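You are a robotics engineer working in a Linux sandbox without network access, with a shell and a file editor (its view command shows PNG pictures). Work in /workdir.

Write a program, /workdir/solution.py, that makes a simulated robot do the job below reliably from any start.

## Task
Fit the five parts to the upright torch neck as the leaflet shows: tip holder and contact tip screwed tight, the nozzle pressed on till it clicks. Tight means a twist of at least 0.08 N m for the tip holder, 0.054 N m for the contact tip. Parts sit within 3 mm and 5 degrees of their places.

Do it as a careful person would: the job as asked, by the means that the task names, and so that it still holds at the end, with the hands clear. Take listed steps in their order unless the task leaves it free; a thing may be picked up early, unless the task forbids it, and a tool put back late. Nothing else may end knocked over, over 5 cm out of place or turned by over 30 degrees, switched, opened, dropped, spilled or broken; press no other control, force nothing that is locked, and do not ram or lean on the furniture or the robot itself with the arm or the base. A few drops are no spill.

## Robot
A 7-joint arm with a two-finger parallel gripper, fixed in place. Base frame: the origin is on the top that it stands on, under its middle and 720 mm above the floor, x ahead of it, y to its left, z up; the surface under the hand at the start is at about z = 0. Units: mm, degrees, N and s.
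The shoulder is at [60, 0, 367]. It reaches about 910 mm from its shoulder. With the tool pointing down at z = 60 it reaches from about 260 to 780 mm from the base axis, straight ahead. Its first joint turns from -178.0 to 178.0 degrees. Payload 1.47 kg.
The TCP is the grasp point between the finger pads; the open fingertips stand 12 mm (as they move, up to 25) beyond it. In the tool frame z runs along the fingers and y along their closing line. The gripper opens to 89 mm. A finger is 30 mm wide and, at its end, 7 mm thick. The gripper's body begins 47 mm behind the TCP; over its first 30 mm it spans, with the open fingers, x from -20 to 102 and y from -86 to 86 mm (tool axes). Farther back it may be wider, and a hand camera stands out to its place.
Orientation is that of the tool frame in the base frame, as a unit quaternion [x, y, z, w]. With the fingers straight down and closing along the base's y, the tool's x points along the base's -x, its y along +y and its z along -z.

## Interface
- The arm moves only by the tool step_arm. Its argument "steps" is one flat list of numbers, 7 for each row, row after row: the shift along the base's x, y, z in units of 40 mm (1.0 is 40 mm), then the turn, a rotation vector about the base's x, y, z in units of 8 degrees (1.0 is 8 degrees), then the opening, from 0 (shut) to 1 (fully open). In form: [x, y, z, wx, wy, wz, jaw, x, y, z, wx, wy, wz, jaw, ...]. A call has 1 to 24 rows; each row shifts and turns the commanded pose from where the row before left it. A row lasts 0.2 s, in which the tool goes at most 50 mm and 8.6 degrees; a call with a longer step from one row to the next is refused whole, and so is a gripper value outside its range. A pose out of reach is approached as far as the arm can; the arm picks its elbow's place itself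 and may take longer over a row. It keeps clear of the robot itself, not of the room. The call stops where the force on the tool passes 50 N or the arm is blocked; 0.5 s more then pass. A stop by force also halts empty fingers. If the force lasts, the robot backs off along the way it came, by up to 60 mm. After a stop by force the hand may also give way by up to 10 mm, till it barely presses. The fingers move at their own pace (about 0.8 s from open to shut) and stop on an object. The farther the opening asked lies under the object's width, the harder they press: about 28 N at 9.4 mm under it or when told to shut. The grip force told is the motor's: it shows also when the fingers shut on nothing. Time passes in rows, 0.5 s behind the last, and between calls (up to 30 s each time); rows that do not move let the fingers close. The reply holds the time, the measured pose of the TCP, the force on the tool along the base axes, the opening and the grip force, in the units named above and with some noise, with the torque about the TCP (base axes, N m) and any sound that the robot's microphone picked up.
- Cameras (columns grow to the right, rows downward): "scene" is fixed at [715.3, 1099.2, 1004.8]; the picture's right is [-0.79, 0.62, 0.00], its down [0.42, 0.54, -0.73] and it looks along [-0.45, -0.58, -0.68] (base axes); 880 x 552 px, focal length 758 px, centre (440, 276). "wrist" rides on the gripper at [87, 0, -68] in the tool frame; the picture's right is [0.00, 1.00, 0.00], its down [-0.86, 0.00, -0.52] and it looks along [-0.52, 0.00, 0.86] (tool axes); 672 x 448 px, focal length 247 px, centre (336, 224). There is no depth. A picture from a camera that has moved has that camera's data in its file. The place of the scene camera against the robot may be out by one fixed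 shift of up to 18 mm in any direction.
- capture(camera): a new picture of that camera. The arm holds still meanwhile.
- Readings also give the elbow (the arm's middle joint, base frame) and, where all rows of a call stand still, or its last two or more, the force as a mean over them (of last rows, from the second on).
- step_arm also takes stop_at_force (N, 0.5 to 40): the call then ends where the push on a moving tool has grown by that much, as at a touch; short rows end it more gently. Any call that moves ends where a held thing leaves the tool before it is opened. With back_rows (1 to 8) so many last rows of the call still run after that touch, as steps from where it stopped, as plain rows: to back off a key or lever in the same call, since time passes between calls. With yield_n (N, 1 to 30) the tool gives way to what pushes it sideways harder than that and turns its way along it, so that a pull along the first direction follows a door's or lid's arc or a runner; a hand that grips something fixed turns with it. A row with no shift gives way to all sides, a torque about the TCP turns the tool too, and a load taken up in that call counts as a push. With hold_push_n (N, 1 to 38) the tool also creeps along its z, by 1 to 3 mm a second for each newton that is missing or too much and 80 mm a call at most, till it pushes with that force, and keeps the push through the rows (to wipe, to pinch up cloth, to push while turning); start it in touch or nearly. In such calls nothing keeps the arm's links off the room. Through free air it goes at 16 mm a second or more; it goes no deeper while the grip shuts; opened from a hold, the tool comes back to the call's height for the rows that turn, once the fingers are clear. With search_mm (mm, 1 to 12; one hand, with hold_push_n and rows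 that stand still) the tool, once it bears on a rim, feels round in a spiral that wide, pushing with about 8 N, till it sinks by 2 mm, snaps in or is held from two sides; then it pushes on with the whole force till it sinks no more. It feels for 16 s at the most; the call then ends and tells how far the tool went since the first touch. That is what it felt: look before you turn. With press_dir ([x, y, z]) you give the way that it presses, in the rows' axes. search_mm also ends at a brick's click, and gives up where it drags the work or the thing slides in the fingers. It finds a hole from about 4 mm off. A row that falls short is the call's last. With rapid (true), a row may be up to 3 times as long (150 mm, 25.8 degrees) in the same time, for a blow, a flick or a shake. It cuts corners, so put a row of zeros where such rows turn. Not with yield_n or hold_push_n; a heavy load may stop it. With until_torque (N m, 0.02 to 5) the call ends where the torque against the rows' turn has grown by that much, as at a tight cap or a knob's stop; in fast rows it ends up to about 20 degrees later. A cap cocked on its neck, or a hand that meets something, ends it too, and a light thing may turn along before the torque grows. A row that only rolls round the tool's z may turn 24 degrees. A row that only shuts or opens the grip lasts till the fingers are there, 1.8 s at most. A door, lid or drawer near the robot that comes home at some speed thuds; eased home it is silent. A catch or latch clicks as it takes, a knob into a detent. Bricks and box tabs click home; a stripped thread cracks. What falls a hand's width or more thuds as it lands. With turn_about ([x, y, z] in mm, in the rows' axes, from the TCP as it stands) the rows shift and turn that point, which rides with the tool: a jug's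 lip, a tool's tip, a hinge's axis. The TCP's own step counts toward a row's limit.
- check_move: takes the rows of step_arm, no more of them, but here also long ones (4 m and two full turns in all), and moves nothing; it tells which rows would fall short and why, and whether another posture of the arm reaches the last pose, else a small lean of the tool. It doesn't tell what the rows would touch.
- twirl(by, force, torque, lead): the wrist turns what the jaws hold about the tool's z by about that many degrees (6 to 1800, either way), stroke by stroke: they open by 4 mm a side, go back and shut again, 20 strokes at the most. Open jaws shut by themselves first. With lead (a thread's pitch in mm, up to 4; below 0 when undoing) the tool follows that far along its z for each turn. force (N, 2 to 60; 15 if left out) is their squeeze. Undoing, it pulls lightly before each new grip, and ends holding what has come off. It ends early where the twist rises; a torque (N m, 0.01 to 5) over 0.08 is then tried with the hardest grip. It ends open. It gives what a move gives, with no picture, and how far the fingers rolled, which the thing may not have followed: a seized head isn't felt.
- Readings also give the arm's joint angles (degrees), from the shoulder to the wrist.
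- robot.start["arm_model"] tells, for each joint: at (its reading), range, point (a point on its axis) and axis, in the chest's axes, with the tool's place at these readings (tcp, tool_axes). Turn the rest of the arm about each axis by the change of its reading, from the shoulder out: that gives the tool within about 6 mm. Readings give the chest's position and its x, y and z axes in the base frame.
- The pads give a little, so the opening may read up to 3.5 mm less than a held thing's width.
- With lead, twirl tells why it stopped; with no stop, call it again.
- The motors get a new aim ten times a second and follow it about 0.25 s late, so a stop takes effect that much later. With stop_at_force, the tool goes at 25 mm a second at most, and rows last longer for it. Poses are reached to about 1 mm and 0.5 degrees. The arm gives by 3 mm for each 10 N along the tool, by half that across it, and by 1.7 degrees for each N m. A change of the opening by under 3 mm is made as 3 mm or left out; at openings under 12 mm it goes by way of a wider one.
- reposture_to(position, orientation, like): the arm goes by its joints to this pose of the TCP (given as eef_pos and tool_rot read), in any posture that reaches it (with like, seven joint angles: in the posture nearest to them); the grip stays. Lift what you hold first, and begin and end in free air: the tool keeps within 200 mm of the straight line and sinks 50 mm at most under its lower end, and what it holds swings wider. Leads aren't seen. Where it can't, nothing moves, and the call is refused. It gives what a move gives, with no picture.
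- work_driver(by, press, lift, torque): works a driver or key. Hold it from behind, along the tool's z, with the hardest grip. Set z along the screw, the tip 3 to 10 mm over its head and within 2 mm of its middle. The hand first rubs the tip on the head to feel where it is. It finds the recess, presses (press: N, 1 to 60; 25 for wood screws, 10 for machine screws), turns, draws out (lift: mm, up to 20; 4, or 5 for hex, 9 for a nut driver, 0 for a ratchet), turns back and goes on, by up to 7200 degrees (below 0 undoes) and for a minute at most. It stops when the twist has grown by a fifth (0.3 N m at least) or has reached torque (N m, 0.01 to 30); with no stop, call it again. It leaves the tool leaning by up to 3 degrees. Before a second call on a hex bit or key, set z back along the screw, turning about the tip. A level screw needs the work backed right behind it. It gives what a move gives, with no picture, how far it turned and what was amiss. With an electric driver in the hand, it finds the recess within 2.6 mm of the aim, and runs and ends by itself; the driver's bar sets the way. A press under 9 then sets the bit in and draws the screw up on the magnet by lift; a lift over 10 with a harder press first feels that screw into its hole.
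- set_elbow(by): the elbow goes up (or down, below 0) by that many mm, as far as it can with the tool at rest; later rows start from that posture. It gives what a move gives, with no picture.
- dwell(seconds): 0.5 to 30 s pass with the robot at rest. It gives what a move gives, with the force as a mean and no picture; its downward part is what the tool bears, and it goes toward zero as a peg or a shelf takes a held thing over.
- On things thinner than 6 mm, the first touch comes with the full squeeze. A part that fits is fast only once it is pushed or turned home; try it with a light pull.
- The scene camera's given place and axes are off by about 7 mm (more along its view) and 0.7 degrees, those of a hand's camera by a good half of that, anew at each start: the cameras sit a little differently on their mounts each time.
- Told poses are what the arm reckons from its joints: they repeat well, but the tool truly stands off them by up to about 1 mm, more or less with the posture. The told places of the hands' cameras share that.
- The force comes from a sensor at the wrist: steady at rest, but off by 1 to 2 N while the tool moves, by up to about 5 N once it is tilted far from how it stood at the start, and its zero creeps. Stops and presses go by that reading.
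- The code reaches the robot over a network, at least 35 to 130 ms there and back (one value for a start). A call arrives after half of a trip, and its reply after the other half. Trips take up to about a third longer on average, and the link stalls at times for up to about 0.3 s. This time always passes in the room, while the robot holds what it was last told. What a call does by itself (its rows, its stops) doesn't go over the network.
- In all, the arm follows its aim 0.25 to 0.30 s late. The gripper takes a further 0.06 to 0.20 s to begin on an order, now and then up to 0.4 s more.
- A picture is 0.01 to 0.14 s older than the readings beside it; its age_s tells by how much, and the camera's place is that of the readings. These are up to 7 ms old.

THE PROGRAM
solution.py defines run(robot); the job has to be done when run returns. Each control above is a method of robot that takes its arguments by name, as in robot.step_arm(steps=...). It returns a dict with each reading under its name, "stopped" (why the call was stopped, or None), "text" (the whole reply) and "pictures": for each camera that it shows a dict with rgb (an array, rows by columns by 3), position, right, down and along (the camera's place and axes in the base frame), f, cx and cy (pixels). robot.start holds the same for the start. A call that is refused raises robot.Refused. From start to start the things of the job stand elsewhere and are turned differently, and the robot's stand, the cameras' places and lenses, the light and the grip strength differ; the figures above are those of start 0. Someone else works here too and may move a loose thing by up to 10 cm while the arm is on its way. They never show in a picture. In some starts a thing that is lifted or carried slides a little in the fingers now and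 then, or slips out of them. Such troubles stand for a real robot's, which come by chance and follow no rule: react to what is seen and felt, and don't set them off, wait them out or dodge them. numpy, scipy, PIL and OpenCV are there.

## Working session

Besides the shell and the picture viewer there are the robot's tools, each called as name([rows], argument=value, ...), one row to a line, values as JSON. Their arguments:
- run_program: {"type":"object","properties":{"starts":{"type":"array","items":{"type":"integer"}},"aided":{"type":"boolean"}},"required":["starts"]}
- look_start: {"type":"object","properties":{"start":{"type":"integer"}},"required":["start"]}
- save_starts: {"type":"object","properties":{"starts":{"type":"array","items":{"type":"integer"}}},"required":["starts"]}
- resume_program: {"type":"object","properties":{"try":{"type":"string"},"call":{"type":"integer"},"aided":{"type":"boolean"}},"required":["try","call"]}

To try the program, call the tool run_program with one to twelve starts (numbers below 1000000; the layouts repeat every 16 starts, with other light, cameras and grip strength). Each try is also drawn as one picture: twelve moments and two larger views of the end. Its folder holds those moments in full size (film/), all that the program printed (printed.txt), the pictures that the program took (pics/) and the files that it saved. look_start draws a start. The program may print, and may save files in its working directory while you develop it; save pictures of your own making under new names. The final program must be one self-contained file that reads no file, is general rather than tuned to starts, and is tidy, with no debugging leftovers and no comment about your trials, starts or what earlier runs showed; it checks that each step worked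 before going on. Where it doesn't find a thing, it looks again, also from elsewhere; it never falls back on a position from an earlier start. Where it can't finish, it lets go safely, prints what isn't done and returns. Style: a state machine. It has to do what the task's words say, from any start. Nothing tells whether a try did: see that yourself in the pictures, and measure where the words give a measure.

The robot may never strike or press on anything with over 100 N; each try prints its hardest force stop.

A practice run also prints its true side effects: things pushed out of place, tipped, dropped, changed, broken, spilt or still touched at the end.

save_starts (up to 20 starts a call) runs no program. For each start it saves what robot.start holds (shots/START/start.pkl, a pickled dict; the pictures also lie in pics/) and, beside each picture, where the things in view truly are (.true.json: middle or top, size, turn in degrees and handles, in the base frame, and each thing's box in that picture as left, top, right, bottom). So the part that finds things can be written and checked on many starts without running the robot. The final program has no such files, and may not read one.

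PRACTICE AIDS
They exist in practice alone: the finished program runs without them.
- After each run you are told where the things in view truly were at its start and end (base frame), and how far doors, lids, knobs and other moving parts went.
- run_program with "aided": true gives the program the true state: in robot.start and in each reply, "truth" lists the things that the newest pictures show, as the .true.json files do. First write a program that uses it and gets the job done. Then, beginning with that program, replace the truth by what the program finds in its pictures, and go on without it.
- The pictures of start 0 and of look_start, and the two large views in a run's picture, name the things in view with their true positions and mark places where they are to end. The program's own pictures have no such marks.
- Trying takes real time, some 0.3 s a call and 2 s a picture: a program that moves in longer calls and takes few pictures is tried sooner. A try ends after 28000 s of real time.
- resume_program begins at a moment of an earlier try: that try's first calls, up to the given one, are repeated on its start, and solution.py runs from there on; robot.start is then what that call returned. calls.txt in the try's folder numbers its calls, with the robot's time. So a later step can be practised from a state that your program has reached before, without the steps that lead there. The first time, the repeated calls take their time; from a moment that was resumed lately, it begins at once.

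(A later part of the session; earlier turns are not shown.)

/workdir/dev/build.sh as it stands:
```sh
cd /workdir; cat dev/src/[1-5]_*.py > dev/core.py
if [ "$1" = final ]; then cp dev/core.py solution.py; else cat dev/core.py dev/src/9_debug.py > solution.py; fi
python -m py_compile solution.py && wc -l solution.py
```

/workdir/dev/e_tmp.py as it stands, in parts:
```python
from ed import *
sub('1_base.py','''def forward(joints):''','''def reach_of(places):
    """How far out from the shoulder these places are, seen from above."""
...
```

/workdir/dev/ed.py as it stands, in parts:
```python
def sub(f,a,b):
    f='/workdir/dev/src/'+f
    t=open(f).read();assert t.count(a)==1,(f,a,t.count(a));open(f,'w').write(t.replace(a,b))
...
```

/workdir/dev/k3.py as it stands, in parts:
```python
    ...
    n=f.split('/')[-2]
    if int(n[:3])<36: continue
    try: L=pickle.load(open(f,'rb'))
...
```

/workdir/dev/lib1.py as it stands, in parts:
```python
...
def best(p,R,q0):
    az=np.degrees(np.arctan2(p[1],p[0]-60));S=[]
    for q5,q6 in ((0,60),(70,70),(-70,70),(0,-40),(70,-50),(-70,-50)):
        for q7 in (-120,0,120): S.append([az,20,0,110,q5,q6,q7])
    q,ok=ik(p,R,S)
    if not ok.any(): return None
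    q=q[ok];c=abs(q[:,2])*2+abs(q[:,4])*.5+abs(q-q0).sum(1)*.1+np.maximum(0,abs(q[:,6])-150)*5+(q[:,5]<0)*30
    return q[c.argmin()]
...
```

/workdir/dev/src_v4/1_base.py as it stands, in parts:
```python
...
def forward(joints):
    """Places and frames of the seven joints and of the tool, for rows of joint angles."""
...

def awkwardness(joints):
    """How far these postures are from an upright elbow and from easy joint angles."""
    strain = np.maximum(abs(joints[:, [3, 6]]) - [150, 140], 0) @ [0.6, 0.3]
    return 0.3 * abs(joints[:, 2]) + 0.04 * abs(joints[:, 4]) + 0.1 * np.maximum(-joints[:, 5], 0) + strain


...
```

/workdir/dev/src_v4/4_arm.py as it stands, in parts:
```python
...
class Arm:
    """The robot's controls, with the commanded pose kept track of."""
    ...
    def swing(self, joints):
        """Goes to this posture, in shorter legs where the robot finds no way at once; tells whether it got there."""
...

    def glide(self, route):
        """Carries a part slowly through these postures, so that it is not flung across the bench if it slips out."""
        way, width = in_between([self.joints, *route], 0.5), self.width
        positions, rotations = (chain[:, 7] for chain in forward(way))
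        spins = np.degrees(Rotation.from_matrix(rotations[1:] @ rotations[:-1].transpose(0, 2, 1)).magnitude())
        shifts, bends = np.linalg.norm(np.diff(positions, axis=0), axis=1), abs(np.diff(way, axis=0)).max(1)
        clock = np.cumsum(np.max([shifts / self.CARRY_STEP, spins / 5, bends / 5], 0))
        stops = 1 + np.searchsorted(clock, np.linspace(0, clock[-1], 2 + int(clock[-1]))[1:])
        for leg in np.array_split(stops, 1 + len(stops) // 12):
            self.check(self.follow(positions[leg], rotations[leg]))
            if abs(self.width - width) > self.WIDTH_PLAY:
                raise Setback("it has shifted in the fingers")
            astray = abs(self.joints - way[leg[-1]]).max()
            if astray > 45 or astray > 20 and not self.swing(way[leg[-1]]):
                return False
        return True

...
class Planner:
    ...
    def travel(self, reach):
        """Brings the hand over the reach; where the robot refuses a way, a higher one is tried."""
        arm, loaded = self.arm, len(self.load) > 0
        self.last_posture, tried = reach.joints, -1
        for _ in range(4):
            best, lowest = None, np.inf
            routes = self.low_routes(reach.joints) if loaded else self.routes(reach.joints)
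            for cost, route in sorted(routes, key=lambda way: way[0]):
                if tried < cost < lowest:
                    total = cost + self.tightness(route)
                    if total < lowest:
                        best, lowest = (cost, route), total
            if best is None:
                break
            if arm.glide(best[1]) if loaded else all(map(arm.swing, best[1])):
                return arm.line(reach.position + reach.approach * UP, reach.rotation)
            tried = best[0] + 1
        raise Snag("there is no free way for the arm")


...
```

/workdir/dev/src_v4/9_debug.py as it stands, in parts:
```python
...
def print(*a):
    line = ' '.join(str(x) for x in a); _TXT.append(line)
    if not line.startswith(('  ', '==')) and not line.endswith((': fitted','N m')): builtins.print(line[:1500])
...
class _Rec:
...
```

```bash
cd /workdir/dev; python - <<'E'
from ed import *
sub('1_base.py', '''def awkwardness(joints):''', '''def straight_legs(start, goal):
    """Postures from one to another, so close together that the TCP goes nearly straight between them."""
    places = forward(np.linspace(start, goal, 9))[0][:, 7]
    if np.linalg.norm(places - np.linspace(places[0], places[-1], 9), axis=1).max() < 30:
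        return [goal]
    halfway = (start + goal) / 2
    return straight_legs(start, halfway) + straight_legs(halfway, goal)


def awkwardness(joints):''')
sub('4_arm.py', '''    def glide(self, route):''', '''    def sweep(self, route):
        """Goes through these postures in nearly straight legs, since the robot may cut across a wide arc."""
        legs = [joints for pair in zip([self.joints, *route], route) for joints in straight_legs(*pair)]
        return all(self.swing(joints) and abs(self.joints - joints).max() < 45 for joints in legs)

    def glide(self, route):''')
sub('4_arm.py', "all(map(arm.swing, best[1]))", "arm.sweep(best[1])")
E
cd /workdir; sh dev/build.sh; awk 'length>120' dev/src/[1-5]*.py; cat >> solution.py <<'E'
def run(robot):
    rec = _Rec(robot); arm = Arm(rec); arm.opening = 60.0
    a = arm.joints.copy(); b = np.array([54.1, 20.7, 14.4, 143.1, 163., -17.5, -115.1])
    builtins.print(arm.sweep([b]), arm.sweep([a]))
    builtins.print('\n'.join(_TXT))
E
```

```text
1998 solution.py
```

resume_program(try="061_start41072", call=64)

```text
start 41072: the program ran to its end; ended at 119 s after 16 calls; force stops 0; side effects: none; picture: runs/067_start41072/film.png
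truly, at the start (base frame, mm): insulating ring middle [119.0, 285.0, 6.0], turned 78.0 degrees; gas diffuser middle [245.0, 523.0, 10.0], turned -129.0 degrees; tip holder middle [49.0, 442.0, 8.0], turned 113.0 degrees; contact tip middle [25.0, 532.0, 6.0], turned 116.0 degrees; gas nozzle middle [72.0, 557.0, 14.0], turned -28.0 degrees; leaflet middle [-219.0, 374.0, 133.0], turned 80.0 degrees
truly, at the end (base frame, mm): insulating ring middle [171.0, 225.0, 6.0], turned 77.0 degrees; gas diffuser middle [245.0, 523.0, 10.0], turned -129.0 degrees; tip holder middle [49.0, 442.0, 8.0], turned 113.0 degrees; contact tip middle [25.0, 532.0, 6.0], turned 116.0 degrees; gas nozzle middle [72.0, 557.0, 14.0], turned -28.0 degrees
True True
   [1] repo t94.6 [150.2,343.2,182.4] F[-1.0,0.1,0.7] M-0.04 w60.0 q[103,10,-51,141,-126,-33,-119] like[106,11,-54,141,-124,-34,-121]   
   [2] repo t96.3 [171.1,457.6,223.7] F[-1.7,-0.5,1.3] M-0.17 w60.0 q[96,12,-41,141,-84,-30,-120] like[98,12,-44,141,-83,-31,-120]   
   [3] repo t97.9 [255.9,512.2,259.9] F[-1.4,-0.8,1.7] M-0.14 w60.0 q[89,14,-32,142,-42,-29,-120] like[91,14,-35,142,-42,-29,-119]   
   [4] repo t99.5 [355.4,488.8,262.0] F[-0.8,-1.0,1.9] M-0.03 w60.0 q[84,15,-25,142,-1,-26,-118] like[84,15,-25,142,-1,-27,-119]   
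   [5] repo t101.1 [412.9,404.9,221.5] F[0.2,-0.7,1.1] M0.06 w60.0 q[77,17,-16,142,39,-24,-117] like[76,17,-15,142,40,-24,-118]   
   [6] repo t102.7 [393.5,302.9,158.0] F[0.6,-0.3,0.6] M0.04 w60.0 q[68,18,-5,143,81,-22,-117] like[69,18,-5,143,81,-22,-117]   
   [7] repo t104.3 [299.9,232.9,99.9] F[0.6,0.6,0.6] M-0.02 w60.0 q[61,19,5,143,121,-20,-114] like[62,19,5,143,122,-20,-116]   
   [8] repo t105.8 [171.1,224.8,71.9] F[-0.2,0.6,-0.2] M0.0 w60.0 q[52,21,19,144,157,-18,-108] like[54,21,14,143,163,-18,-115]   
   [9] repo t107.4 [299.7,242.3,98.2] F[0.4,0.0,0.1] M-0.01 w60.0 q[59,20,8,143,118,-20,-111] like[59,19,8,143,117,-20,-110]   
   [10] repo t109.0 [386.0,318.5,156.2] F[0.7,-0.3,0.8] M0.04 w60.0 q[65,18,0,142,79,-23,-114] like[67,18,-2,143,77,-22,-112]   
   [11] repo t110.6 [398.8,418.1,218.5] F[-0.1,-1.1,1.4] M0.08 w60.0 q[76,17,-13,142,38,-24,-114] like[75,17,-12,143,36,-25,-113]   
   [12] repo t112.1 [339.3,495.8,256.3] F[-0.7,-1.1,1.8] M-0.01 w60.0 q[79,15,-19,142,-2,-27,-118] like[82,15,-23,142,-4,-27,-115]   
   [13] repo t113.7 [243.8,512.1,254.8] F[-1.4,-0.9,1.9] M-0.15 w60.0 q[88,13,-30,142,-42,-29,-119] like[90,14,-33,142,-44,-29,-117]   
   [14] repo t115.3 [164.4,454.3,219.8] F[-1.5,-0.6,1.1] M-0.15 w60.0 q[94,11,-39,142,-84,-30,-119] like[98,12,-43,142,-85,-31,-119]   
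   [15] repo t117.0 [148.5,340.8,180.9] F[-1.1,0.0,0.5] M-0.05 w60.0 q[99,10,-47,141,-127,-33,-119] like[106,11,-54,141,-125,-34,-120]   
   [16] repo t118.5 [209.5,212.5,171.0] F[-0.3,0.4,-0.2] M0.0 w60.0 q[108,8,-58,141,-168,-36,-120] like[113,10,-64,141,-165,-36,-122]
```

```bash
cd /workdir; sh dev/build.sh
```

```text
1998 solution.py
```

run_program(starts=[50000,50017,50032,50049,50071,50088,50111,50125,50142,50156,50169,50181])

```text
start 50000: the program ran to its end; ended at 1502 s after 842 calls; force stops 0; side effects: none; picture: runs/068_start50000/film.png
truly, at the start (base frame, mm): insulating ring middle [119.0, 285.0, 6.0], turned 78.0 degrees; gas diffuser middle [245.0, 523.0, 10.0], turned -129.0 degrees; tip holder middle [49.0, 442.0, 8.0], turned 113.0 degrees; contact tip middle [25.0, 532.0, 6.0], turned 116.0 degrees; gas nozzle middle [72.0, 557.0, 14.0], turned -28.0 degrees
truly, at the end (base frame, mm): insulating ring middle [152.0, 415.0, 91.0], turned 94.0 degrees; contact tip middle [152.0, 415.0, 149.0], turned 162.0 degrees; gas nozzle middle [152.0, 415.0, 134.0], turned -88.0 degrees; leaflet middle [-219.0, 374.0, 133.0], turned 80.0 degrees
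tip holder: not found
tip holder: it slipped out of the fingers
contact tip: it slipped out of the fingers
contact tip: it slipped out of the fingers
gas nozzle: it slipped out of the fingers
gas nozzle: it slipped out of the fingers
gas nozzle: it slipped out of the fingers
gas nozzle: it slipped out of the fingers
gas nozzle: it slipped out of the fingers
gas nozzle: it has shifted in the fingers
gas nozzle: pressed on, and it has clicked
All five parts are fitted.

start 50017: the program ran to its end; ended at 1286 s after 689 calls; force stops 0; side effects: none; picture: runs/068_start50017/film.png
truly, at the start (base frame, mm): insulating ring middle [280.0, 227.0, 6.0], turned 76.0 degrees; gas diffuser middle [568.0, 196.0, 10.0], turned -104.0 degrees; tip holder middle [224.0, 77.0, 8.0], turned 23.0 degrees; contact tip middle [312.0, 100.0, 6.0], turned 56.0 degrees; gas nozzle middle [633.0, 248.0, 14.0], turned -33.0 degrees; leaflet middle [211.0, 416.0, 133.0], turned 45.0 degrees
truly, at the end (base frame, mm): insulating ring middle [436.0, 151.0, 91.0], turned 52.0 degrees; contact tip middle [436.0, 151.0, 149.0], turned -96.0 degrees; gas nozzle middle [437.0, 151.0, 134.0], turned 108.0 degrees; leaflet middle [211.0, 416.0, 133.0], turned 45.0 degrees
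tip holder: it slipped out of the fingers
tip holder: it slipped out of the fingers
tip holder: it slipped out of the fingers
tip holder: it slipped out of the fingers
contact tip: it slipped out of the fingers
gas nozzle: it slipped out of the fingers
gas nozzle: pressed on, and it has clicked
All five parts are fitted.

start 50032: the program ran to its end; ended at 910 s after 447 calls; force stops 0; side effects: none; picture: runs/068_start50032/film.png
truly, at the start (base frame, mm): insulating ring middle [119.0, 285.0, 6.0], turned 78.0 degrees; gas diffuser middle [245.0, 524.0, 10.0], turned -129.0 degrees; tip holder middle [48.0, 442.0, 8.0], turned 113.0 degrees; contact tip middle [25.0, 532.0, 6.0], turned 116.0 degrees; gas nozzle middle [72.0, 558.0, 14.0], turned -28.0 degrees
truly, at the end (base frame, mm): insulating ring middle [152.0, 415.0, 91.0], turned 107.0 degrees; contact tip middle [152.0, 415.0, 149.0], turned -36.0 degrees; gas nozzle middle [152.0, 415.0, 133.0], turned -66.0 degrees; leaflet middle [-219.0, 374.0, 133.0], turned 80.0 degrees
gas nozzle: pressed on, and it has clicked
All five parts are fitted.

start 50049: the program ran to its end; ended at 941 s after 455 calls; force stops 0; side effects: none; picture: runs/068_start50049/film.png
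truly, at the start (base frame, mm): insulating ring middle [280.0, 227.0, 6.0], turned 76.0 degrees; gas diffuser middle [568.0, 196.0, 10.0], turned -104.0 degrees; tip holder middle [224.0, 77.0, 8.0], turned 23.0 degrees; contact tip middle [312.0, 100.0, 6.0], turned 56.0 degrees; gas nozzle middle [633.0, 248.0, 14.0], turned -33.0 degrees; leaflet middle [211.0, 416.0, 133.0], turned 45.0 degrees
truly, at the end (base frame, mm): insulating ring middle [437.0, 150.0, 91.0], turned 53.0 degrees; contact tip middle [436.0, 151.0, 149.0], turned 115.0 degrees; gas nozzle middle [436.0, 151.0, 133.0], turned -33.0 degrees; leaflet middle [211.0, 416.0, 133.0], turned 45.0 degrees
gas nozzle: pressed on, and it has clicked
All five parts are fitted.

start 50071: the program ran to its end; ended at 959 s after 506 calls; force stops 0; side effects: none; picture: runs/068_start50071/film.png
truly, at the start (base frame, mm): insulating ring middle [206.0, 305.0, 6.0], turned 151.0 degrees; gas diffuser middle [264.0, 287.0, 10.0], turned -88.0 degrees; tip holder middle [294.0, 546.0, 8.0], turned 72.0 degrees; contact tip middle [332.0, 673.0, 6.0], turned -101.0 degrees; gas nozzle middle [311.0, 604.0, 14.0], turned 168.0 degrees; leaflet middle [-29.0, 510.0, 133.0], turned 105.0 degrees
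truly, at the end (base frame, mm): insulating ring middle [202.0, 416.0, 91.0], turned 153.0 degrees; contact tip middle [202.0, 415.0, 149.0], turned -49.0 degrees; gas nozzle middle [202.0, 415.0, 133.0], turned 86.0 degrees; leaflet middle [-29.0, 510.0, 133.0], turned 105.0 degrees
tip holder: it slipped out of the fingers
tip holder: it slipped out of the fingers
gas nozzle: it slipped out of the fingers
gas nozzle: pressed on, and it has clicked
All five parts are fitted.

start 50088: the program ran to its end; ended at 1211 s after 649 calls; force stops 0; side effects: th nozzle on the floor; picture: runs/068_start50088/film.png
truly, at the start (base frame, mm): insulating ring middle [115.0, 392.0, 6.0], turned 114.0 degrees; gas diffuser middle [278.0, 354.0, 10.0], turned -128.0 degrees; tip holder middle [211.0, 317.0, 8.0], turned -161.0 degrees; contact tip middle [162.0, 475.0, 6.0], turned 140.0 degrees; gas nozzle middle [240.0, 730.0, 14.0], turned -139.0 degrees; leaflet middle [-70.0, 542.0, 133.0], turned 103.0 degrees
truly, at the end (base frame, mm): insulating ring middle [252.0, 465.0, 91.0], turned 171.0 degrees; gas diffuser middle [252.0, 465.0, 121.0], turned -119.0 degrees; tip holder middle [252.0, 465.0, 125.0], turned -53.0 degrees; contact tip middle [252.0, 465.0, 149.0], turned 46.0 degrees; gas nozzle middle [469.0, 620.0, -706.0], turned -8.0 degrees
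contact tip: it slipped out of the fingers
contact tip: it slipped out of the fingers
gas nozzle: it slipped out of the fingers
gas nozzle: not found
gas nozzle: not found
gas nozzle: not found
gas nozzle: not found
gas nozzle: not found
gas nozzle: not found
Not done: gas nozzle

start 50111: the program ran to its end; ended at 865 s after 434 calls; force stops 0; side effects: none; picture: runs/068_start50111/film.png
truly, at the start (base frame, mm): insulating ring middle [487.0, 132.0, 6.0], turned -110.0 degrees; gas diffuser middle [589.0, 217.0, 10.0], turned 89.0 degrees; tip holder middle [352.0, 401.0, 8.0], turned 35.0 degrees; contact tip middle [422.0, 163.0, 6.0], turned 112.0 degrees; gas nozzle middle [537.0, 217.0, 14.0], turned -86.0 degrees; leaflet middle [386.0, -58.0, 133.0], turned -164.0 degrees
truly, at the end (base frame, mm): insulating ring middle [435.0, 252.0, 91.0], turned -97.0 degrees; contact tip middle [435.0, 252.0, 149.0], turned 122.0 degrees; gas nozzle middle [435.0, 252.0, 133.0], turned 149.0 degrees; leaflet middle [386.0, -58.0, 133.0], turned -164.0 degrees
gas nozzle: pressed on, and it has clicked
All five parts are fitted.

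start 50125: the program ran to its end; ended at 1122 s after 627 calls; force stops 0; side effects: none; picture: runs/068_start50125/film.png
truly, at the start (base frame, mm): insulating ring middle [520.0, -296.0, 6.0], turned -125.0 degrees; gas diffuser middle [592.0, -340.0, 10.0], turned -79.0 degrees; tip holder middle [339.0, -348.0, 8.0], turned 30.0 degrees; contact tip middle [383.0, -129.0, 6.0], turned 109.0 degrees; gas nozzle middle [658.0, -232.0, 14.0], turned 12.0 degrees; leaflet middle [564.0, -519.0, 133.0], turned -178.0 degrees
truly, at the end (base frame, mm): insulating ring middle [485.0, -198.0, 91.0], turned -116.0 degrees; contact tip middle [485.0, -198.0, 149.0], turned 4.0 degrees; gas nozzle middle [485.0, -198.0, 134.0], turned 100.0 degrees; leaflet middle [564.0, -519.0, 133.0], turned -178.0 degrees
tip holder: not found
tip holder: it slipped out of the fingers
tip holder: it slipped out of the fingers
contact tip: it slipped out of the fingers
contact tip: it slipped out of the fingers
gas nozzle: pressed on, and it has clicked
All five parts are fitted.

start 50142: the program ran to its end; ended at 870 s after 427 calls; force stops 0; side effects: none; picture: runs/068_start50142/film.png
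truly, at the start (base frame, mm): insulating ring middle [442.0, 135.0, 6.0], turned -155.0 degrees; gas diffuser middle [267.0, 91.0, 10.0], turned -57.0 degrees; tip holder middle [509.0, 407.0, 8.0], turned -26.0 degrees; contact tip middle [623.0, 98.0, 6.0], turned -17.0 degrees; gas nozzle middle [429.0, 322.0, 14.0], turned 26.0 degrees; leaflet middle [244.0, 495.0, 133.0], turned 45.0 degrees
truly, at the end (base frame, mm): insulating ring middle [436.0, 221.0, 91.0], turned -54.0 degrees; contact tip middle [436.0, 221.0, 149.0], turned -87.0 degrees; gas nozzle middle [436.0, 221.0, 133.0], turned -89.0 degrees; leaflet middle [244.0, 495.0, 133.0], turned 45.0 degrees
gas nozzle: pressed on, and it has clicked
All five parts are fitted.

start 50156: the program ran to its end; ended at 1299 s after 690 calls; force stops 0; side effects: none; picture: runs/068_start50156/film.png
truly, at the start (base frame, mm): insulating ring middle [481.0, -312.0, 6.0], turned -145.0 degrees; gas diffuser middle [702.0, -216.0, 10.0], turned -109.0 degrees; tip holder middle [377.0, 61.0, 8.0], turned 91.0 degrees; contact tip middle [379.0, -141.0, 6.0], turned 160.0 degrees; gas nozzle middle [382.0, -255.0, 14.0], turned 129.0 degrees; leaflet middle [219.0, -391.0, 133.0], turned 130.0 degrees
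truly, at the end (base frame, mm): insulating ring middle [486.0, -199.0, 91.0], turned -101.0 degrees; contact tip middle [486.0, -200.0, 149.0], turned -125.0 degrees; gas nozzle middle [486.0, -200.0, 134.0], turned -42.0 degrees; leaflet middle [219.0, -391.0, 133.0], turned 130.0 degrees
contact tip: it does not go onto the torch
gas nozzle: it slipped out of the fingers
gas nozzle: it slipped out of the fingers
gas nozzle: it slipped out of the fingers
gas nozzle: it slipped out of the fingers
gas nozzle: it slipped out of the fingers
gas nozzle: pressed on, and it has clicked
All five parts are fitted.

start 50169: the program ran to its end; ended at 912 s after 461 calls; force stops 0; side effects: none; picture: runs/068_start50169/film.png
truly, at the start (base frame, mm): insulating ring middle [375.0, 226.0, 6.0], turned -82.0 degrees; gas diffuser middle [204.0, 331.0, 10.0], turned 113.0 degrees; tip holder middle [314.0, 332.0, 8.0], turned -76.0 degrees; contact tip middle [433.0, 587.0, 6.0], turned -93.0 degrees; gas nozzle middle [332.0, 472.0, 14.0], turned -57.0 degrees; leaflet middle [44.0, 372.0, 133.0], turned 111.0 degrees
truly, at the end (base frame, mm): insulating ring middle [252.0, 415.0, 91.0], turned -53.0 degrees; contact tip middle [252.0, 415.0, 149.0], turned -55.0 degrees; gas nozzle middle [252.0, 415.0, 133.0], turned -52.0 degrees; leaflet middle [44.0, 372.0, 133.0], turned 111.0 degrees
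gas nozzle: pressed on, and it has clicked
All five parts are fitted.

start 50181: the program ran to its end; ended at 818 s after 419 calls; force stops 1, the hardest at 50 N; side effects: none; picture: runs/068_start50181/film.png
truly, at the start (base frame, mm): insulating ring middle [521.0, -462.0, 6.0], turned -129.0 degrees; gas diffuser middle [297.0, -310.0, 10.0], turned 176.0 degrees; tip holder middle [459.0, -147.0, 8.0], turned 30.0 degrees; contact tip middle [341.0, -173.0, 6.0], turned -122.0 degrees; gas nozzle middle [437.0, -413.0, 14.0], turned -148.0 degrees; leaflet middle [186.0, -496.0, 133.0], turned 144.0 degrees
truly, at the end (base frame, mm): insulating ring middle [415.0, -270.0, 91.0], turned -122.0 degrees; contact tip middle [415.0, -271.0, 149.0], turned 87.0 degrees; gas nozzle middle [415.0, -271.0, 133.0], turned -157.0 degrees; leaflet middle [186.0, -496.0, 133.0], turned 144.0 degrees
gas nozzle: pressed on, and it has clicked
All five parts are fitted.
```

```bash
cd /workdir/runs; grep -c REFUSED 068_*/debug.txt | tr '\n' ' '; echo; grep -h "passed its limit" 068_*/debug.txt | cut -c1-220; n=$(grep -n "gas nozzle: it slipped" 068_start50088/debug.txt | head -1 | cut -d: -f1); sed -n "$((n-45)),$((n+30))p" 068_start50088/debug.txt | cut -c1-230
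```

```text
068_start50000/debug.txt:0 068_start50017/debug.txt:0 068_start50032/debug.txt:0 068_start50049/debug.txt:0 068_start50071/debug.txt:0 068_start50088/debug.txt:0 068_start50111/debug.txt:0 068_start50125/debug.txt:0 068_start50142/debug.txt:0 068_start50156/debug.txt:0 068_start50169/debug.txt:0 068_start50181/debug.txt:0 
   [402] step t788.3 [414.6,-270.4,122.3] F[-0.5,-0.9,0.0] M0.05 w28.1 q[-34,17,-3,134,1,28,-1]    ['heard: snap', 'stops so far: 1, the hardest at 50 N', 'stopped in row 2: the force on the tool passed its limit at 50 N
   [401] repo t800.0 [298.4,483.7,250.1] F[-0.1,-0.1,-0.2] M0.0 w60.0 q[61,18,3,108,-1,55,42] like[64,18,0,108,0,55,41]   
   [402] step t801.1 [298.4,483.5,250.1] F[0.1,-0.1,-0.2] M-0.01 w60.0 q[61,18,3,108,-1,55,42]    
   [403] picture 68
   choose Reach([233.32 510.7  250.  ] z[ 0. -0. -1.] o60 q[ 71.  18.   0. 108.  -0.  55. -41.]) 0.0s
   [404] repo t803.9 [233.3,510.7,249.3] F[0.1,0.0,-0.1] M0.0 w60.0 q[71,18,0,108,0,55,-41] like[71,18,0,108,0,55,-41]   
   [405] step t805.0 [233.3,510.7,249.4] F[0.3,-0.1,0.0] M0.0 w60.0 q[71,18,0,108,0,55,-41]    
   [406] picture 69
   choose Reach([206.25 445.37 250.  ] z[ 0.  0. -1.] o60 q[  72.    5.   -0.  124.   -0.   51. -131.]) 0.0s
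   [407] repo t807.8 [206.5,445.2,250.2] F[0.3,0.3,-0.2] M-0.01 w60.0 q[67,5,5,124,0,50,-130] like[72,5,0,124,0,51,-131]   
   [408] step t808.9 [206.6,445.4,250.2] F[0.2,0.1,-0.1] M0.0 w60.0 q[67,5,5,124,0,50,-130]    
   [409] picture 70
   fit_leaflet [-69.53 540.45 372.98] 1.3s
   candidates ((0.87 P([242.45 731.5   14.  ] az45.0 el0.0)) (0.51 P([313.45  16.    36.  ] az0.0 el90.0)) (0.45 P([248.95 657.    14.  ] az60.0 el0.0)) (0.28 P([158.95  11.5   36.  ] az0.0 el90.0)) (0.23 P([237.95   7.5   36.  ] 
== inspect gas nozzle held None truth None
   choose Reach([211.81 705.79  80.  ] z[ 0.  0. -1.] o60 q[  78.   79.    0.   31.   -0.   70. -142.]) 0.2s
   [410] repo t815.1 [231.7,623.9,199.6] F[0.0,-0.1,-0.2] M0.0 w60.0 q[71,42,5,78,-2,60,-135] like[72,42,2,78,0,60,-136]   
   [411] repo t816.9 [211.4,705.8,80.0] F[-0.2,-0.1,0.1] M-0.01 w60.0 q[77,79,3,32,-3,70,-142] like[78,79,0,31,0,70,-142]   
   [412] step t818.0 [211.6,705.7,79.9] F[0.0,0.2,-0.3] M0.0 w60.0 q[77,78,3,32,-3,70,-142]    
   [413] picture 71
   refine (P([240.08 730.34  14.  ] az-138.8 el0.0) 0.56) 0.0s
   refine (P([241.75 733.47  14.  ] az39.5 el0.0) 0.69) 0.0s
   identify (0.92 P([240.08 730.34  14.  ] az-138.8 el0.0) 2.55) 0.3s
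   choose Reach([262.58 691.37  80.  ] z[ 0. -0. -1.] o60 q[ 74.  77.   0.  34.  -0.  68. -46.]) 0.2s
   [414] repo t821.6 [263.1,691.0,79.4] F[-0.2,0.2,-0.1] M0.01 w60.0 q[74,77,-2,34,2,68,-47] like[74,77,0,34,0,68,-46]   
   [415] step t822.6 [262.9,691.3,79.8] F[0.0,0.0,0.0] M0.0 w60.0 q[74,77,-2,34,2,68,-47]    
   [416] picture 72
   refine (P([239.72 730.02  14.  ] az-138.5 el0.0) 0.41) 0.0s
   refine (P([240.31 731.11  14.  ] az38.5 el0.0) 0.69) 0.0s
   identify (0.92 P([239.72 730.02  14.  ] az-138.5 el0.0) 5.73) 0.6s
== take gas nozzle held None truth None
   choose Reach([240.36 730.58  29.29] z[ 0.23  0.2  -0.95] o46 q[  80.   69.   -2.   56.  -14.   42. -133.]) 0.0s
   [417] repo t826.3 [240.6,730.3,114.8] F[0.0,0.1,-0.2] M0.0 w60.0 q[78,64,1,58,-17,45,-133] like[80,64,-2,58,-13,44,-134]   
   [418] repo t828.0 [240.6,731.4,75.3] F[0.1,0.2,-0.3] M0.0 w60.0 q[78,69,1,55,-17,42,-132] like[80,69,-2,56,-14,42,-133]   
   [419] step t829.9 [240.1,730.5,74.5] F[0.1,0.3,-0.2] M-0.01 w60.0 q[78,69,1,56,-17,42,-132]    
   [420] step t831.4 [240.1,730.5,74.5] F[0.2,0.2,-0.2] M0.0 w46.1 q[78,69,1,56,-17,42,-132]    
   [421] picture 73
   refine (P([240.34 730.45  14.  ] az-138.7 el0.0) 0.44) 0.0s
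   [422] step t832.8 [241.3,731.0,74.2] F[0.2,0.2,-0.2] M-0.01 w46.1 q[78,69,1,55,-17,42,-132]    
   [423] stepG t836.7 [240.8,730.7,35.3] F[0.2,0.3,0.0] M-0.01 w46.1 q[78,75,1,52,-18,40,-131]    
   [424] stepG t839.8 [241.3,731.3,26.9] F[0.2,0.6,0.8] M-0.01 w46.1 q[78,76,1,50,-18,40,-131]    
   [425] step t841.9 [241.5,731.0,28.4] F[0.7,-0.1,2.9] M-0.01 w28.0 q[78,76,1,50,-18,40,-131]    
   [426] step t843.8 [240.4,730.5,71.1] F[0.2,0.2,-0.9] M0.0 w28.0 q[78,69,2,55,-18,42,-131]    
== roll_over gas nozzle held P([ 5.67  0.   13.29] az0.0 el-18.2) truth None
   choose Reach([356.5  576.57  34.76] z[-0.53  0.79 -0.31] o44 q[  44.   61.    0.   86.   88.   69. -145.]) 1.9s
   [427] step t848.1 [272.2,689.1,93.2] F[-0.2,0.0,-0.1] M-0.01 w0.0 q[66,74,12,40,-2,66,-127]    ['stopped in row 8: the held thing left the tool; the commanded pose is ']
gas nozzle: it slipped out of the fingers
== recover gas nozzle held P([ 5.67  0.   13.29] az0.0 el-18.2) truth None
   [428] step t849.4 [272.3,689.0,93.1] F[-0.1,-0.2,-0.1] M-0.01 w0.0 q[66,74,12,40,-2,66,-127]    
   [429] step t851.1 [272.3,689.1,93.2] F[-0.1,-0.1,0.0] M-0.01 w0.0 q[66,74,12,40,-2,66,-127]    ['heard: thud, thud, thud']
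== search gas nozzle held None truth None
   [430] step t853.0 [272.4,689.1,93.1] F[-0.1,-0.1,0.0] M-0.01 w59.5 q[66,74,12,40,-2,66,-127]    
   choose Reach([206.25 445.37 250.  ] z[ 0.  0. -1.] o60 q[  72.    5.   -0.  124.   -0.   51. -131.]) 0.0s
   [431] repo t854.8 [235.0,611.1,201.6] F[-0.5,-0.3,-0.2] M0.01 w59.5 q[67,40,9,82,-3,58,-128] like[69,40,6,82,-1,58,-129]   
   [432] repo t856.5 [206.4,445.3,250.6] F[0.1,0.6,0.0] M-0.01 w59.5 q[71,5,1,124,0,51,-131] like[72,5,0,124,0,51,-131]   
   [433] step t857.5 [206.1,445.5,249.6] F[0.0,0.0,0.0] M-0.01 w59.5 q[71,5,1,124,0,51,-131]    
   [434] picture 74
   choose Reach([233.32 510.7  250.  ] z[ 0. -0. -1.] o60 q[ 71.  18.   0. 108.  -0.  55. -41.]) 0.0s
   [435] repo t860.4 [233.2,511.0,249.8] F[0.0,0.0,-0.1] M0.0 w59.5 q[72,18,-1,107,0,55,-41] like[71,18,0,108,0,55,-41]   
   [436] step t861.5 [233.3,510.7,249.8] F[0.0,0.0,0.1] M0.0 w59.5 q[72,18,-1,107,0,55,-41]    
   [437] picture 75
   choose Reach([298.64 483.63 250.  ] z[-0. -0. -1.] o60 q[ 64.  18.   0. 108.   0.  55.  41.]) 0.0s
   [438] repo t864.2 [299.0,483.4,249.6] F[0.1,-0.3,-0.1] M-0.01 w59.5 q[63,18,0,108,0,55,41] like[64,18,0,108,0,55,41]   
   [439] step t865.3 [298.9,483.4,249.6] F[0.0,-0.1,-0.2] M-0.01 w59.5 q[63,18,0,108,0,55,41]    
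   [440] picture 76
   choose Reach([271.58 418.3  250.  ] z[-0.  0. -1.] o60 q[ 63.   5.  -0. 124.   0.  51. 131.]) 0.0s
   [441] repo t868.1 [271.7,418.3,249.6] F[-0.1,0.0,-0.1] M-0.01 w59.5 q[64,5,-1,124,0,50,131] like[63,5,0,124,0,51,131]   
   [442] step t869.2 [271.7,418.5,249.5] F[-0.2,0.1,-0.2] M0.0 w59.5 q[64,5,-1,124,0,50,131]    
   [443] picture 77
   fit_leaflet [-69.51 540.98 372.98] 1.5s
   candidates ((0.56 P([314.45  14.    36.  ] az0.0 el90.0)) (0.45 P([251.95 657.    14.  ] az45.0 el0.0)) (0.28 P([159.95  11.5   36.  ] az0.0 el90.0)) (0.23 P([249.45   8.5   36.  ] az0.0 el90.0)) (0.22 P([202.45   7.5   36.  ] 
== inspect gas nozzle held None truth None
   choose Reach([383.39  71.85 117.  ] z[ 0.  0. -1.] o60 q[ 13.   2.  -0. 157.   0.  20. 153.]) 0.3s
   [444] repo t875.5 [383.8,251.6,176.6] F[0.2,-0.1,-0.2] M0.0 w59.5 q[36,4,2,141,0,36,142] like[38,4,0,141,0,35,142]   
   [445] repo t877.0 [384.1,71.3,117.6] F[-0.3,0.0,0.1] M0.0 w59.5 q[23,2,-11,157,2,21,151] like[13,2,0,157,0,20,153]   
   [446] step t878.9 [382.7,72.3,116.6] F[0.1,-0.3,0.0] M0.0 w59.5 q[23,2,-11,157,2,21,151]    
   [447] picture 78
```

View /workdir/runs/068_start50088/film.png

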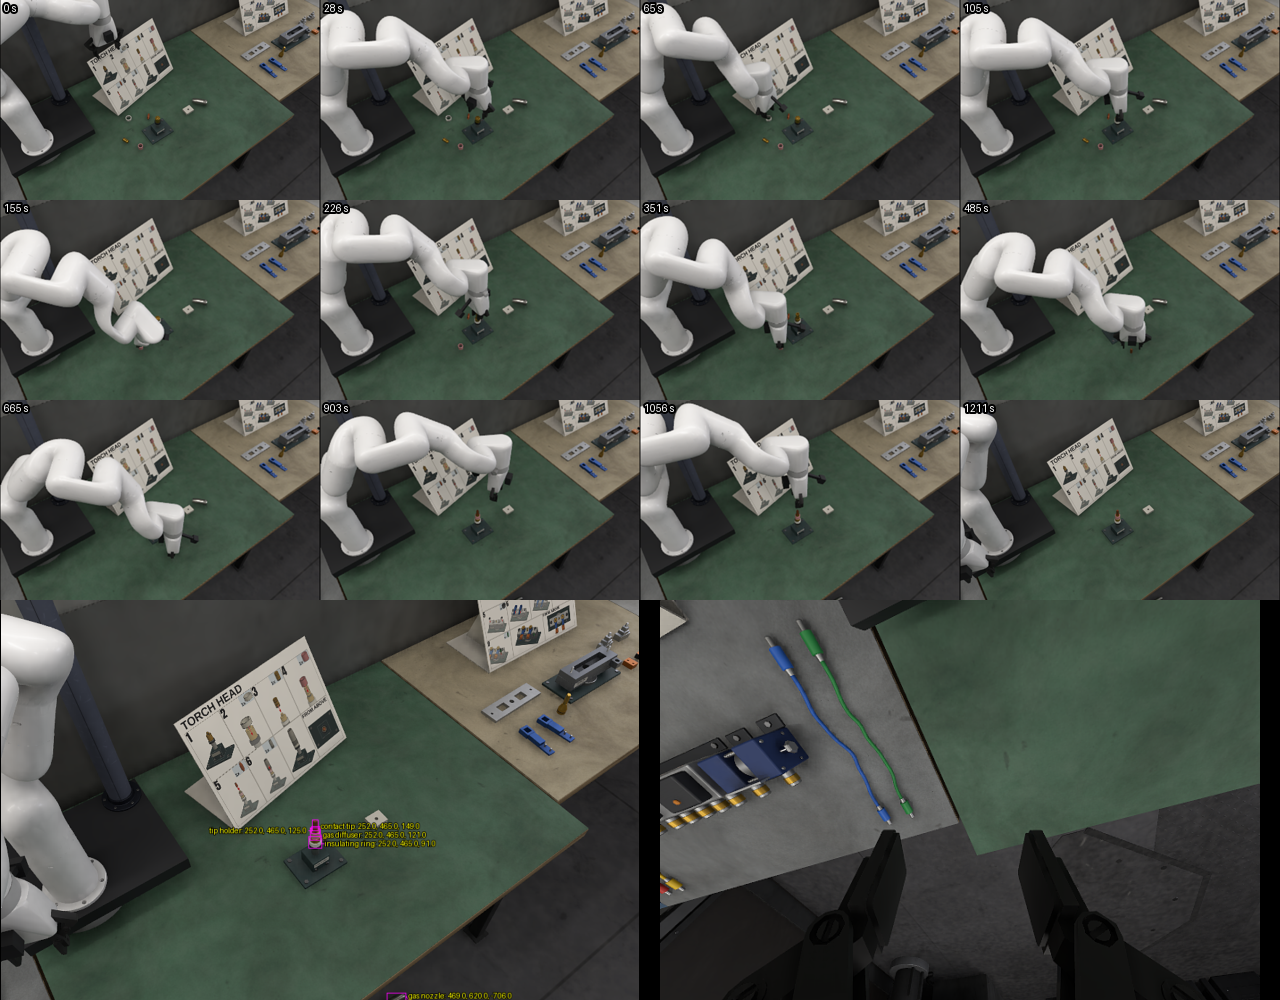

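```bash
cd /workdir/runs; n=$(grep -n "does not go onto" 068_start50156/debug.txt | head -1 | cut -d: -f1); sed -n "$((n-62)),$((n+22))p" 068_start50156/debug.txt | sed 's/ q\[[^]]*\]//' | cut -c1-210
```

```text
   [275] step t501.5 [639.2,-272.7,80.4] F[-0.1,0.5,-0.2] M0.0 w29.6    
   [276] stepG t505.4 [639.7,-272.0,42.1] F[0.0,0.5,-0.1] M0.0 w29.6    
   [277] stepG t507.8 [639.3,-271.6,34.6] F[0.1,0.3,-0.2] M0.0 w29.6    
   [278] step t509.4 [639.3,-271.6,34.7] F[0.1,0.6,-0.2] M0.0 w12.0    
   [279] step t511.2 [639.2,-271.9,79.5] F[0.0,0.5,-0.7] M-0.01 w12.0    
== carry_to_torch contact tip held P([ 0.27  0.   18.2 ] az-180.0 el-90.0) truth None
   choose Reach([ 486.64 -200.04  187.7 ] z[-0.  0. -1.] o12) 0.0s
   [280] step t514.2 [577.5,-242.9,173.9] F[0.2,0.4,-0.5] M0.0 w12.0    
   [281] step t517.0 [486.3,-200.1,203.2] F[0.0,0.6,-0.3] M0.0 w12.0    
   [282] step t518.1 [485.9,-200.0,202.4] F[0.1,0.3,-0.6] M0.0 w12.0    
   [283] stepG t519.7 [486.5,-200.1,187.7] F[0.0,0.3,-0.5] M0.0 w12.0    
== slip_on contact tip held P([ 0.27  0.   18.2 ] az-180.0 el-90.0) truth None
   [284] step t520.7 [486.5,-200.1,188.0] F[0.0,0.4,-0.5] M0.0 w12.0    
   [285] picture 49
   refine (P([ 486.75 -200.18  163.55] az-115.1 el89.9) 0.98) 0.0s
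   refine (P([ 486.75 -200.18  165.84] az-115.1 el89.9) 0.99) 0.0s
   refine (P([ 486.75 -200.18  167.36] az-115.1 el89.9) 0.95) 0.0s
   refine (P([ 486.75 -200.18  169.79] az-115.1 el89.9) 1.00) 0.0s
   refine (P([ 486.75 -200.19  171.5 ] az-115.1 el89.9) 0.97) 0.0s
   refine (P([ 486.75 -200.18  173.77] az-115.1 el89.9) 0.99) 0.0s
   refine (P([ 486.75 -200.18  175.93] az-115.1 el89.9) 0.93) 0.0s
   measure_slide None 0.1s
   [286] step t522.1 [486.4,-200.0,185.6] F[0.0,0.5,-0.5] M0.0 w12.0    
   [287] stepG t523.3 [486.1,-199.8,180.9] F[0.9,0.2,-4.2] M0.0 w12.0   TOUCH 
   [288] stepG t524.4 [486.8,-200.2,183.2] F[0.0,0.4,-0.1] M0.0 w12.0   TOUCH 
   [289] stepG t525.6 [486.6,-200.1,182.8] F[0.2,0.5,-0.5] M0.0 w12.0   TOUCH 
   [290] step t532.0 [485.4,-199.1,180.7] F[0.5,0.2,-0.1] M-0.01 w12.0  {'hold_push_n': 7.0, 'search_mm': 3.0}  ['the tool went since the first touch: [-1.4, 1.0, 0.0]', 'stopped in row 3: it sank and bears aga
   [291] stepG t533.4 [485.5,-199.1,180.7] F[-0.1,0.5,0.3] M-0.01 w12.0   TOUCH 
   [292] step t540.7 [485.1,-199.8,180.9] F[0.0,0.6,0.1] M0.0 w12.0  {'hold_push_n': 7.0, 'search_mm': 3.0}  ['the tool went since the first touch: [-1.3, -0.5, 0.1]', 'stopped in row 3: it sank and bears again
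   [293] stepG t542.1 [485.2,-199.9,180.9] F[-0.1,0.5,0.2] M0.0 w12.0   TOUCH 
   [294] step t543.1 [484.8,-199.6,187.7] F[-0.2,0.4,-0.5] M-0.01 w12.0    
   [295] picture 50
   refine (P([ 485.68 -199.86  162.63] az167.4 el87.9) 0.89) 0.0s
   refine (P([ 485.68 -199.85  165.51] az167.4 el87.9) 1.00) 0.0s
   refine (P([ 485.68 -199.85  167.49] az167.4 el87.9) 1.00) 0.0s
   refine (P([ 485.68 -199.85  169.52] az167.4 el87.9) 1.00) 0.0s
   refine (P([ 485.68 -199.85  171.5 ] az167.4 el87.9) 1.00) 0.0s
   refine (P([ 485.68 -199.86  173.42] az167.4 el87.9) 0.97) 0.0s
   refine (P([ 485.69 -199.84  175.87] az167.4 el87.9) 0.93) 0.0s
   measure_slide None 0.1s
   [296] step t544.3 [486.1,-200.2,185.5] F[0.0,0.3,-0.5] M-0.01 w12.0    
   [297] stepG t545.7 [486.1,-199.6,181.1] F[0.2,0.4,0.0] M0.0 w12.0   TOUCH 
   [298] stepG t546.8 [486.1,-199.6,181.1] F[0.2,0.5,0.0] M0.0 w12.0   TOUCH 
   [299] stepG t548.2 [486.1,-199.6,181.1] F[0.0,0.4,0.2] M0.0 w12.0   TOUCH 
   [300] step t554.8 [485.6,-199.3,180.8] F[0.2,0.1,0.2] M0.0 w12.0  {'hold_push_n': 7.0, 'search_mm': 5.0}  ['the tool went since the first touch: [-0.7, 0.3, -0.1]', 'stopped in row 3: it sank and bears again
   [301] stepG t556.1 [485.7,-199.3,180.8] F[0.1,0.2,0.2] M0.0 w12.0   TOUCH 
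   [302] step t557.2 [485.5,-199.4,187.7] F[-0.1,0.5,-0.7] M-0.01 w12.0    
   [303] picture 51
   refine (P([ 486.1  -199.76  161.68] az147.6 el88.6) 0.80) 0.0s
   refine (P([ 486.1  -199.74  165.45] az147.6 el88.6) 1.00) 0.0s
   refine (P([ 486.1  -199.74  167.5 ] az147.6 el88.6) 1.00) 0.0s
   refine (P([ 486.1  -199.74  169.51] az147.6 el88.6) 1.00) 0.0s
   refine (P([ 486.1  -199.74  171.5 ] az147.6 el88.6) 1.00) 0.0s
   refine (P([ 486.1  -199.74  173.5 ] az147.6 el88.6) 1.00) 0.0s
   refine (P([ 486.1  -199.74  175.69] az147.6 el88.6) 0.97) 0.0s
   measure_slide None 0.1s
   [304] step t558.6 [486.9,-200.0,185.6] F[-0.1,0.4,-0.6] M0.0 w12.0    
   [305] stepG t560.0 [486.4,-199.9,180.9] F[-0.1,0.3,-0.1] M0.0 w12.0   TOUCH 
   [306] stepG t561.1 [486.4,-199.9,180.9] F[0.0,0.3,-0.2] M0.0 w12.0   TOUCH 
   [307] stepG t562.5 [486.4,-199.9,180.9] F[0.1,0.3,0.0] M0.0 w12.0   TOUCH 
   [308] step t570.3 [486.0,-199.8,180.7] F[0.2,0.6,-0.2] M-0.01 w12.0  {'hold_push_n': 7.0, 'search_mm': 7.0}  ['the tool went since the first touch: [-0.4, 0.1, -0.1]', 'stopped in row 3: it sank and bears ag
   [309] stepG t571.8 [486.0,-199.8,180.7] F[0.2,0.5,0.1] M-0.01 w12.0   TOUCH 
contact tip: it does not go onto the torch
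== recover contact tip held P([ 0.27  0.   18.2 ] az-180.0 el-90.0) truth None
   [310] step t573.0 [486.1,-199.8,180.7] F[0.1,0.4,0.0] M-0.01 w12.0    
   [311] step t575.0 [485.5,-199.6,217.1] F[0.1,0.4,-0.5] M-0.02 w12.0    
== move_aside contact tip held P([ 0.27  0.   18.2 ] az-180.0 el-90.0) truth None
   choose Reach([ 470.65 -356.05   34.7 ] z[-0.  0. -1.] o28) 0.1s
   [312] step t579.1 [476.5,-301.5,179.4] F[-0.2,0.2,-0.7] M0.0 w12.0    
   [313] step t581.7 [471.2,-355.9,90.1] F[0.1,0.5,-0.8] M0.0 w12.0    
   [314] step t582.7 [471.1,-356.1,89.9] F[0.1,0.5,-0.6] M0.0 w12.0    
   [315] stepG t587.3 [470.9,-355.8,46.1] F[0.0,0.4,0.2] M0.0 w12.0   TOUCH 
   [316] stepG t588.4 [470.8,-355.7,46.1] F[-0.1,0.5,0.1] M-0.01 w12.0   TOUCH 
   [317] step t590.0 [470.9,-355.7,46.1] F[0.1,0.3,-0.2] M0.0 w27.9    
   [318] step t591.3 [470.6,-355.7,107.9] F[0.0,0.3,-0.4] M0.0 w27.9    
== inspect contact tip held None truth None
   [319] step t592.9 [470.7,-355.7,107.7] F[0.0,0.4,-0.3] M0.0 w60.1    
   choose Reach([ 470.88 -356.24   80.  ] z[-0.  0. -1.] o60) 0.2s
   [320] repo t594.1 [471.1,-356.3,80.5] F[-0.1,0.3,-0.1] M0.0 w60.1 like[-41,36,0,111,0,33,-21]   
   [321] step t595.1 [470.9,-356.7,80.0] F[0.0,0.5,-0.4] M0.0 w60.1    
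   [322] picture 52
   refine (P([ 471.86 -356.56   16.5 ] az0.0 el90.0) 0.12) 0.0s
   refine (P([ 471.22 -356.36   16.5 ] az0.0 el-90.0) 0.24) 0.0s
   identify (0.88 P([ 471.86 -356.56   16.5 ] az0.0 el90.0) 2.31) 0.1s
   choose Reach([ 471.86 -356.56   80.  ] z[-0. -0. -1.] o60) 0.2s
```

```bash
cd /workdir/dev; sed -i 's/<36: continue/<68: continue/' k3.py; python k3.py | head -16; cd /workdir; grep -h "tightened" runs/068_*/debug.txt | sort | awk '{print $1,$2,$5}' | awk '{k=$1" "$2; if(!(k in m)||$3<m[k])m[k]=$3} END{for(k in m)print k,m[k]}'; rm -rf dev/src_v5; cp -r dev/src dev/src_v5; sh dev/build.sh final; cp solution.py dev/final_v4.py; awk 'length>120' solution.py; diff dev/final_v3.py solution.py
```

```text
1366 0
dev> 30 0
dev> 50 0
dev> 75 0
dev> 100 0
dev> 150 0
dev> 200 0
sink> 10 21
sink> 20 1
sink> 30 0
sink> 40 0
sink> 50 0
accepted, beyond limits
refused
[0.9094905561824197, 0.018487102246621458] 371
[-0.17538423921672308, -0.03856097617223608, 0.0834538986554656, 0.7884336763731089, 0.8436305130540735]
contact tip: 0.085
tip holder: 0.125
1929 solution.py
250a251,259
> def straight_legs(start, goal):
>     """Postures from one to another, so close together that the TCP goes nearly straight between them."""
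>     places = forward(np.linspace(start, goal, 9))[0][:, 7]
>     if np.linalg.norm(places - np.linspace(places[0], places[-1], 9), axis=1).max() < 30:
>         return [goal]
>     halfway = (start + goal) / 2
>     return straight_legs(start, halfway) + straight_legs(halfway, goal)
> 
> 
1003a1013,1017
>     def sweep(self, route):
>         """Goes through these postures in nearly straight legs, since the robot may cut across a wide arc."""
>         legs = [joints for pair in zip([self.joints, *route], route) for joints in straight_legs(*pair)]
>         return all(self.swing(joints) and abs(self.joints - joints).max() < 45 for joints in legs)
> 
1191c1205
<             if arm.glide(best[1]) if loaded else all(map(arm.swing, best[1])):
---
>             if arm.glide(best[1]) if loaded else arm.sweep(best[1]):
```

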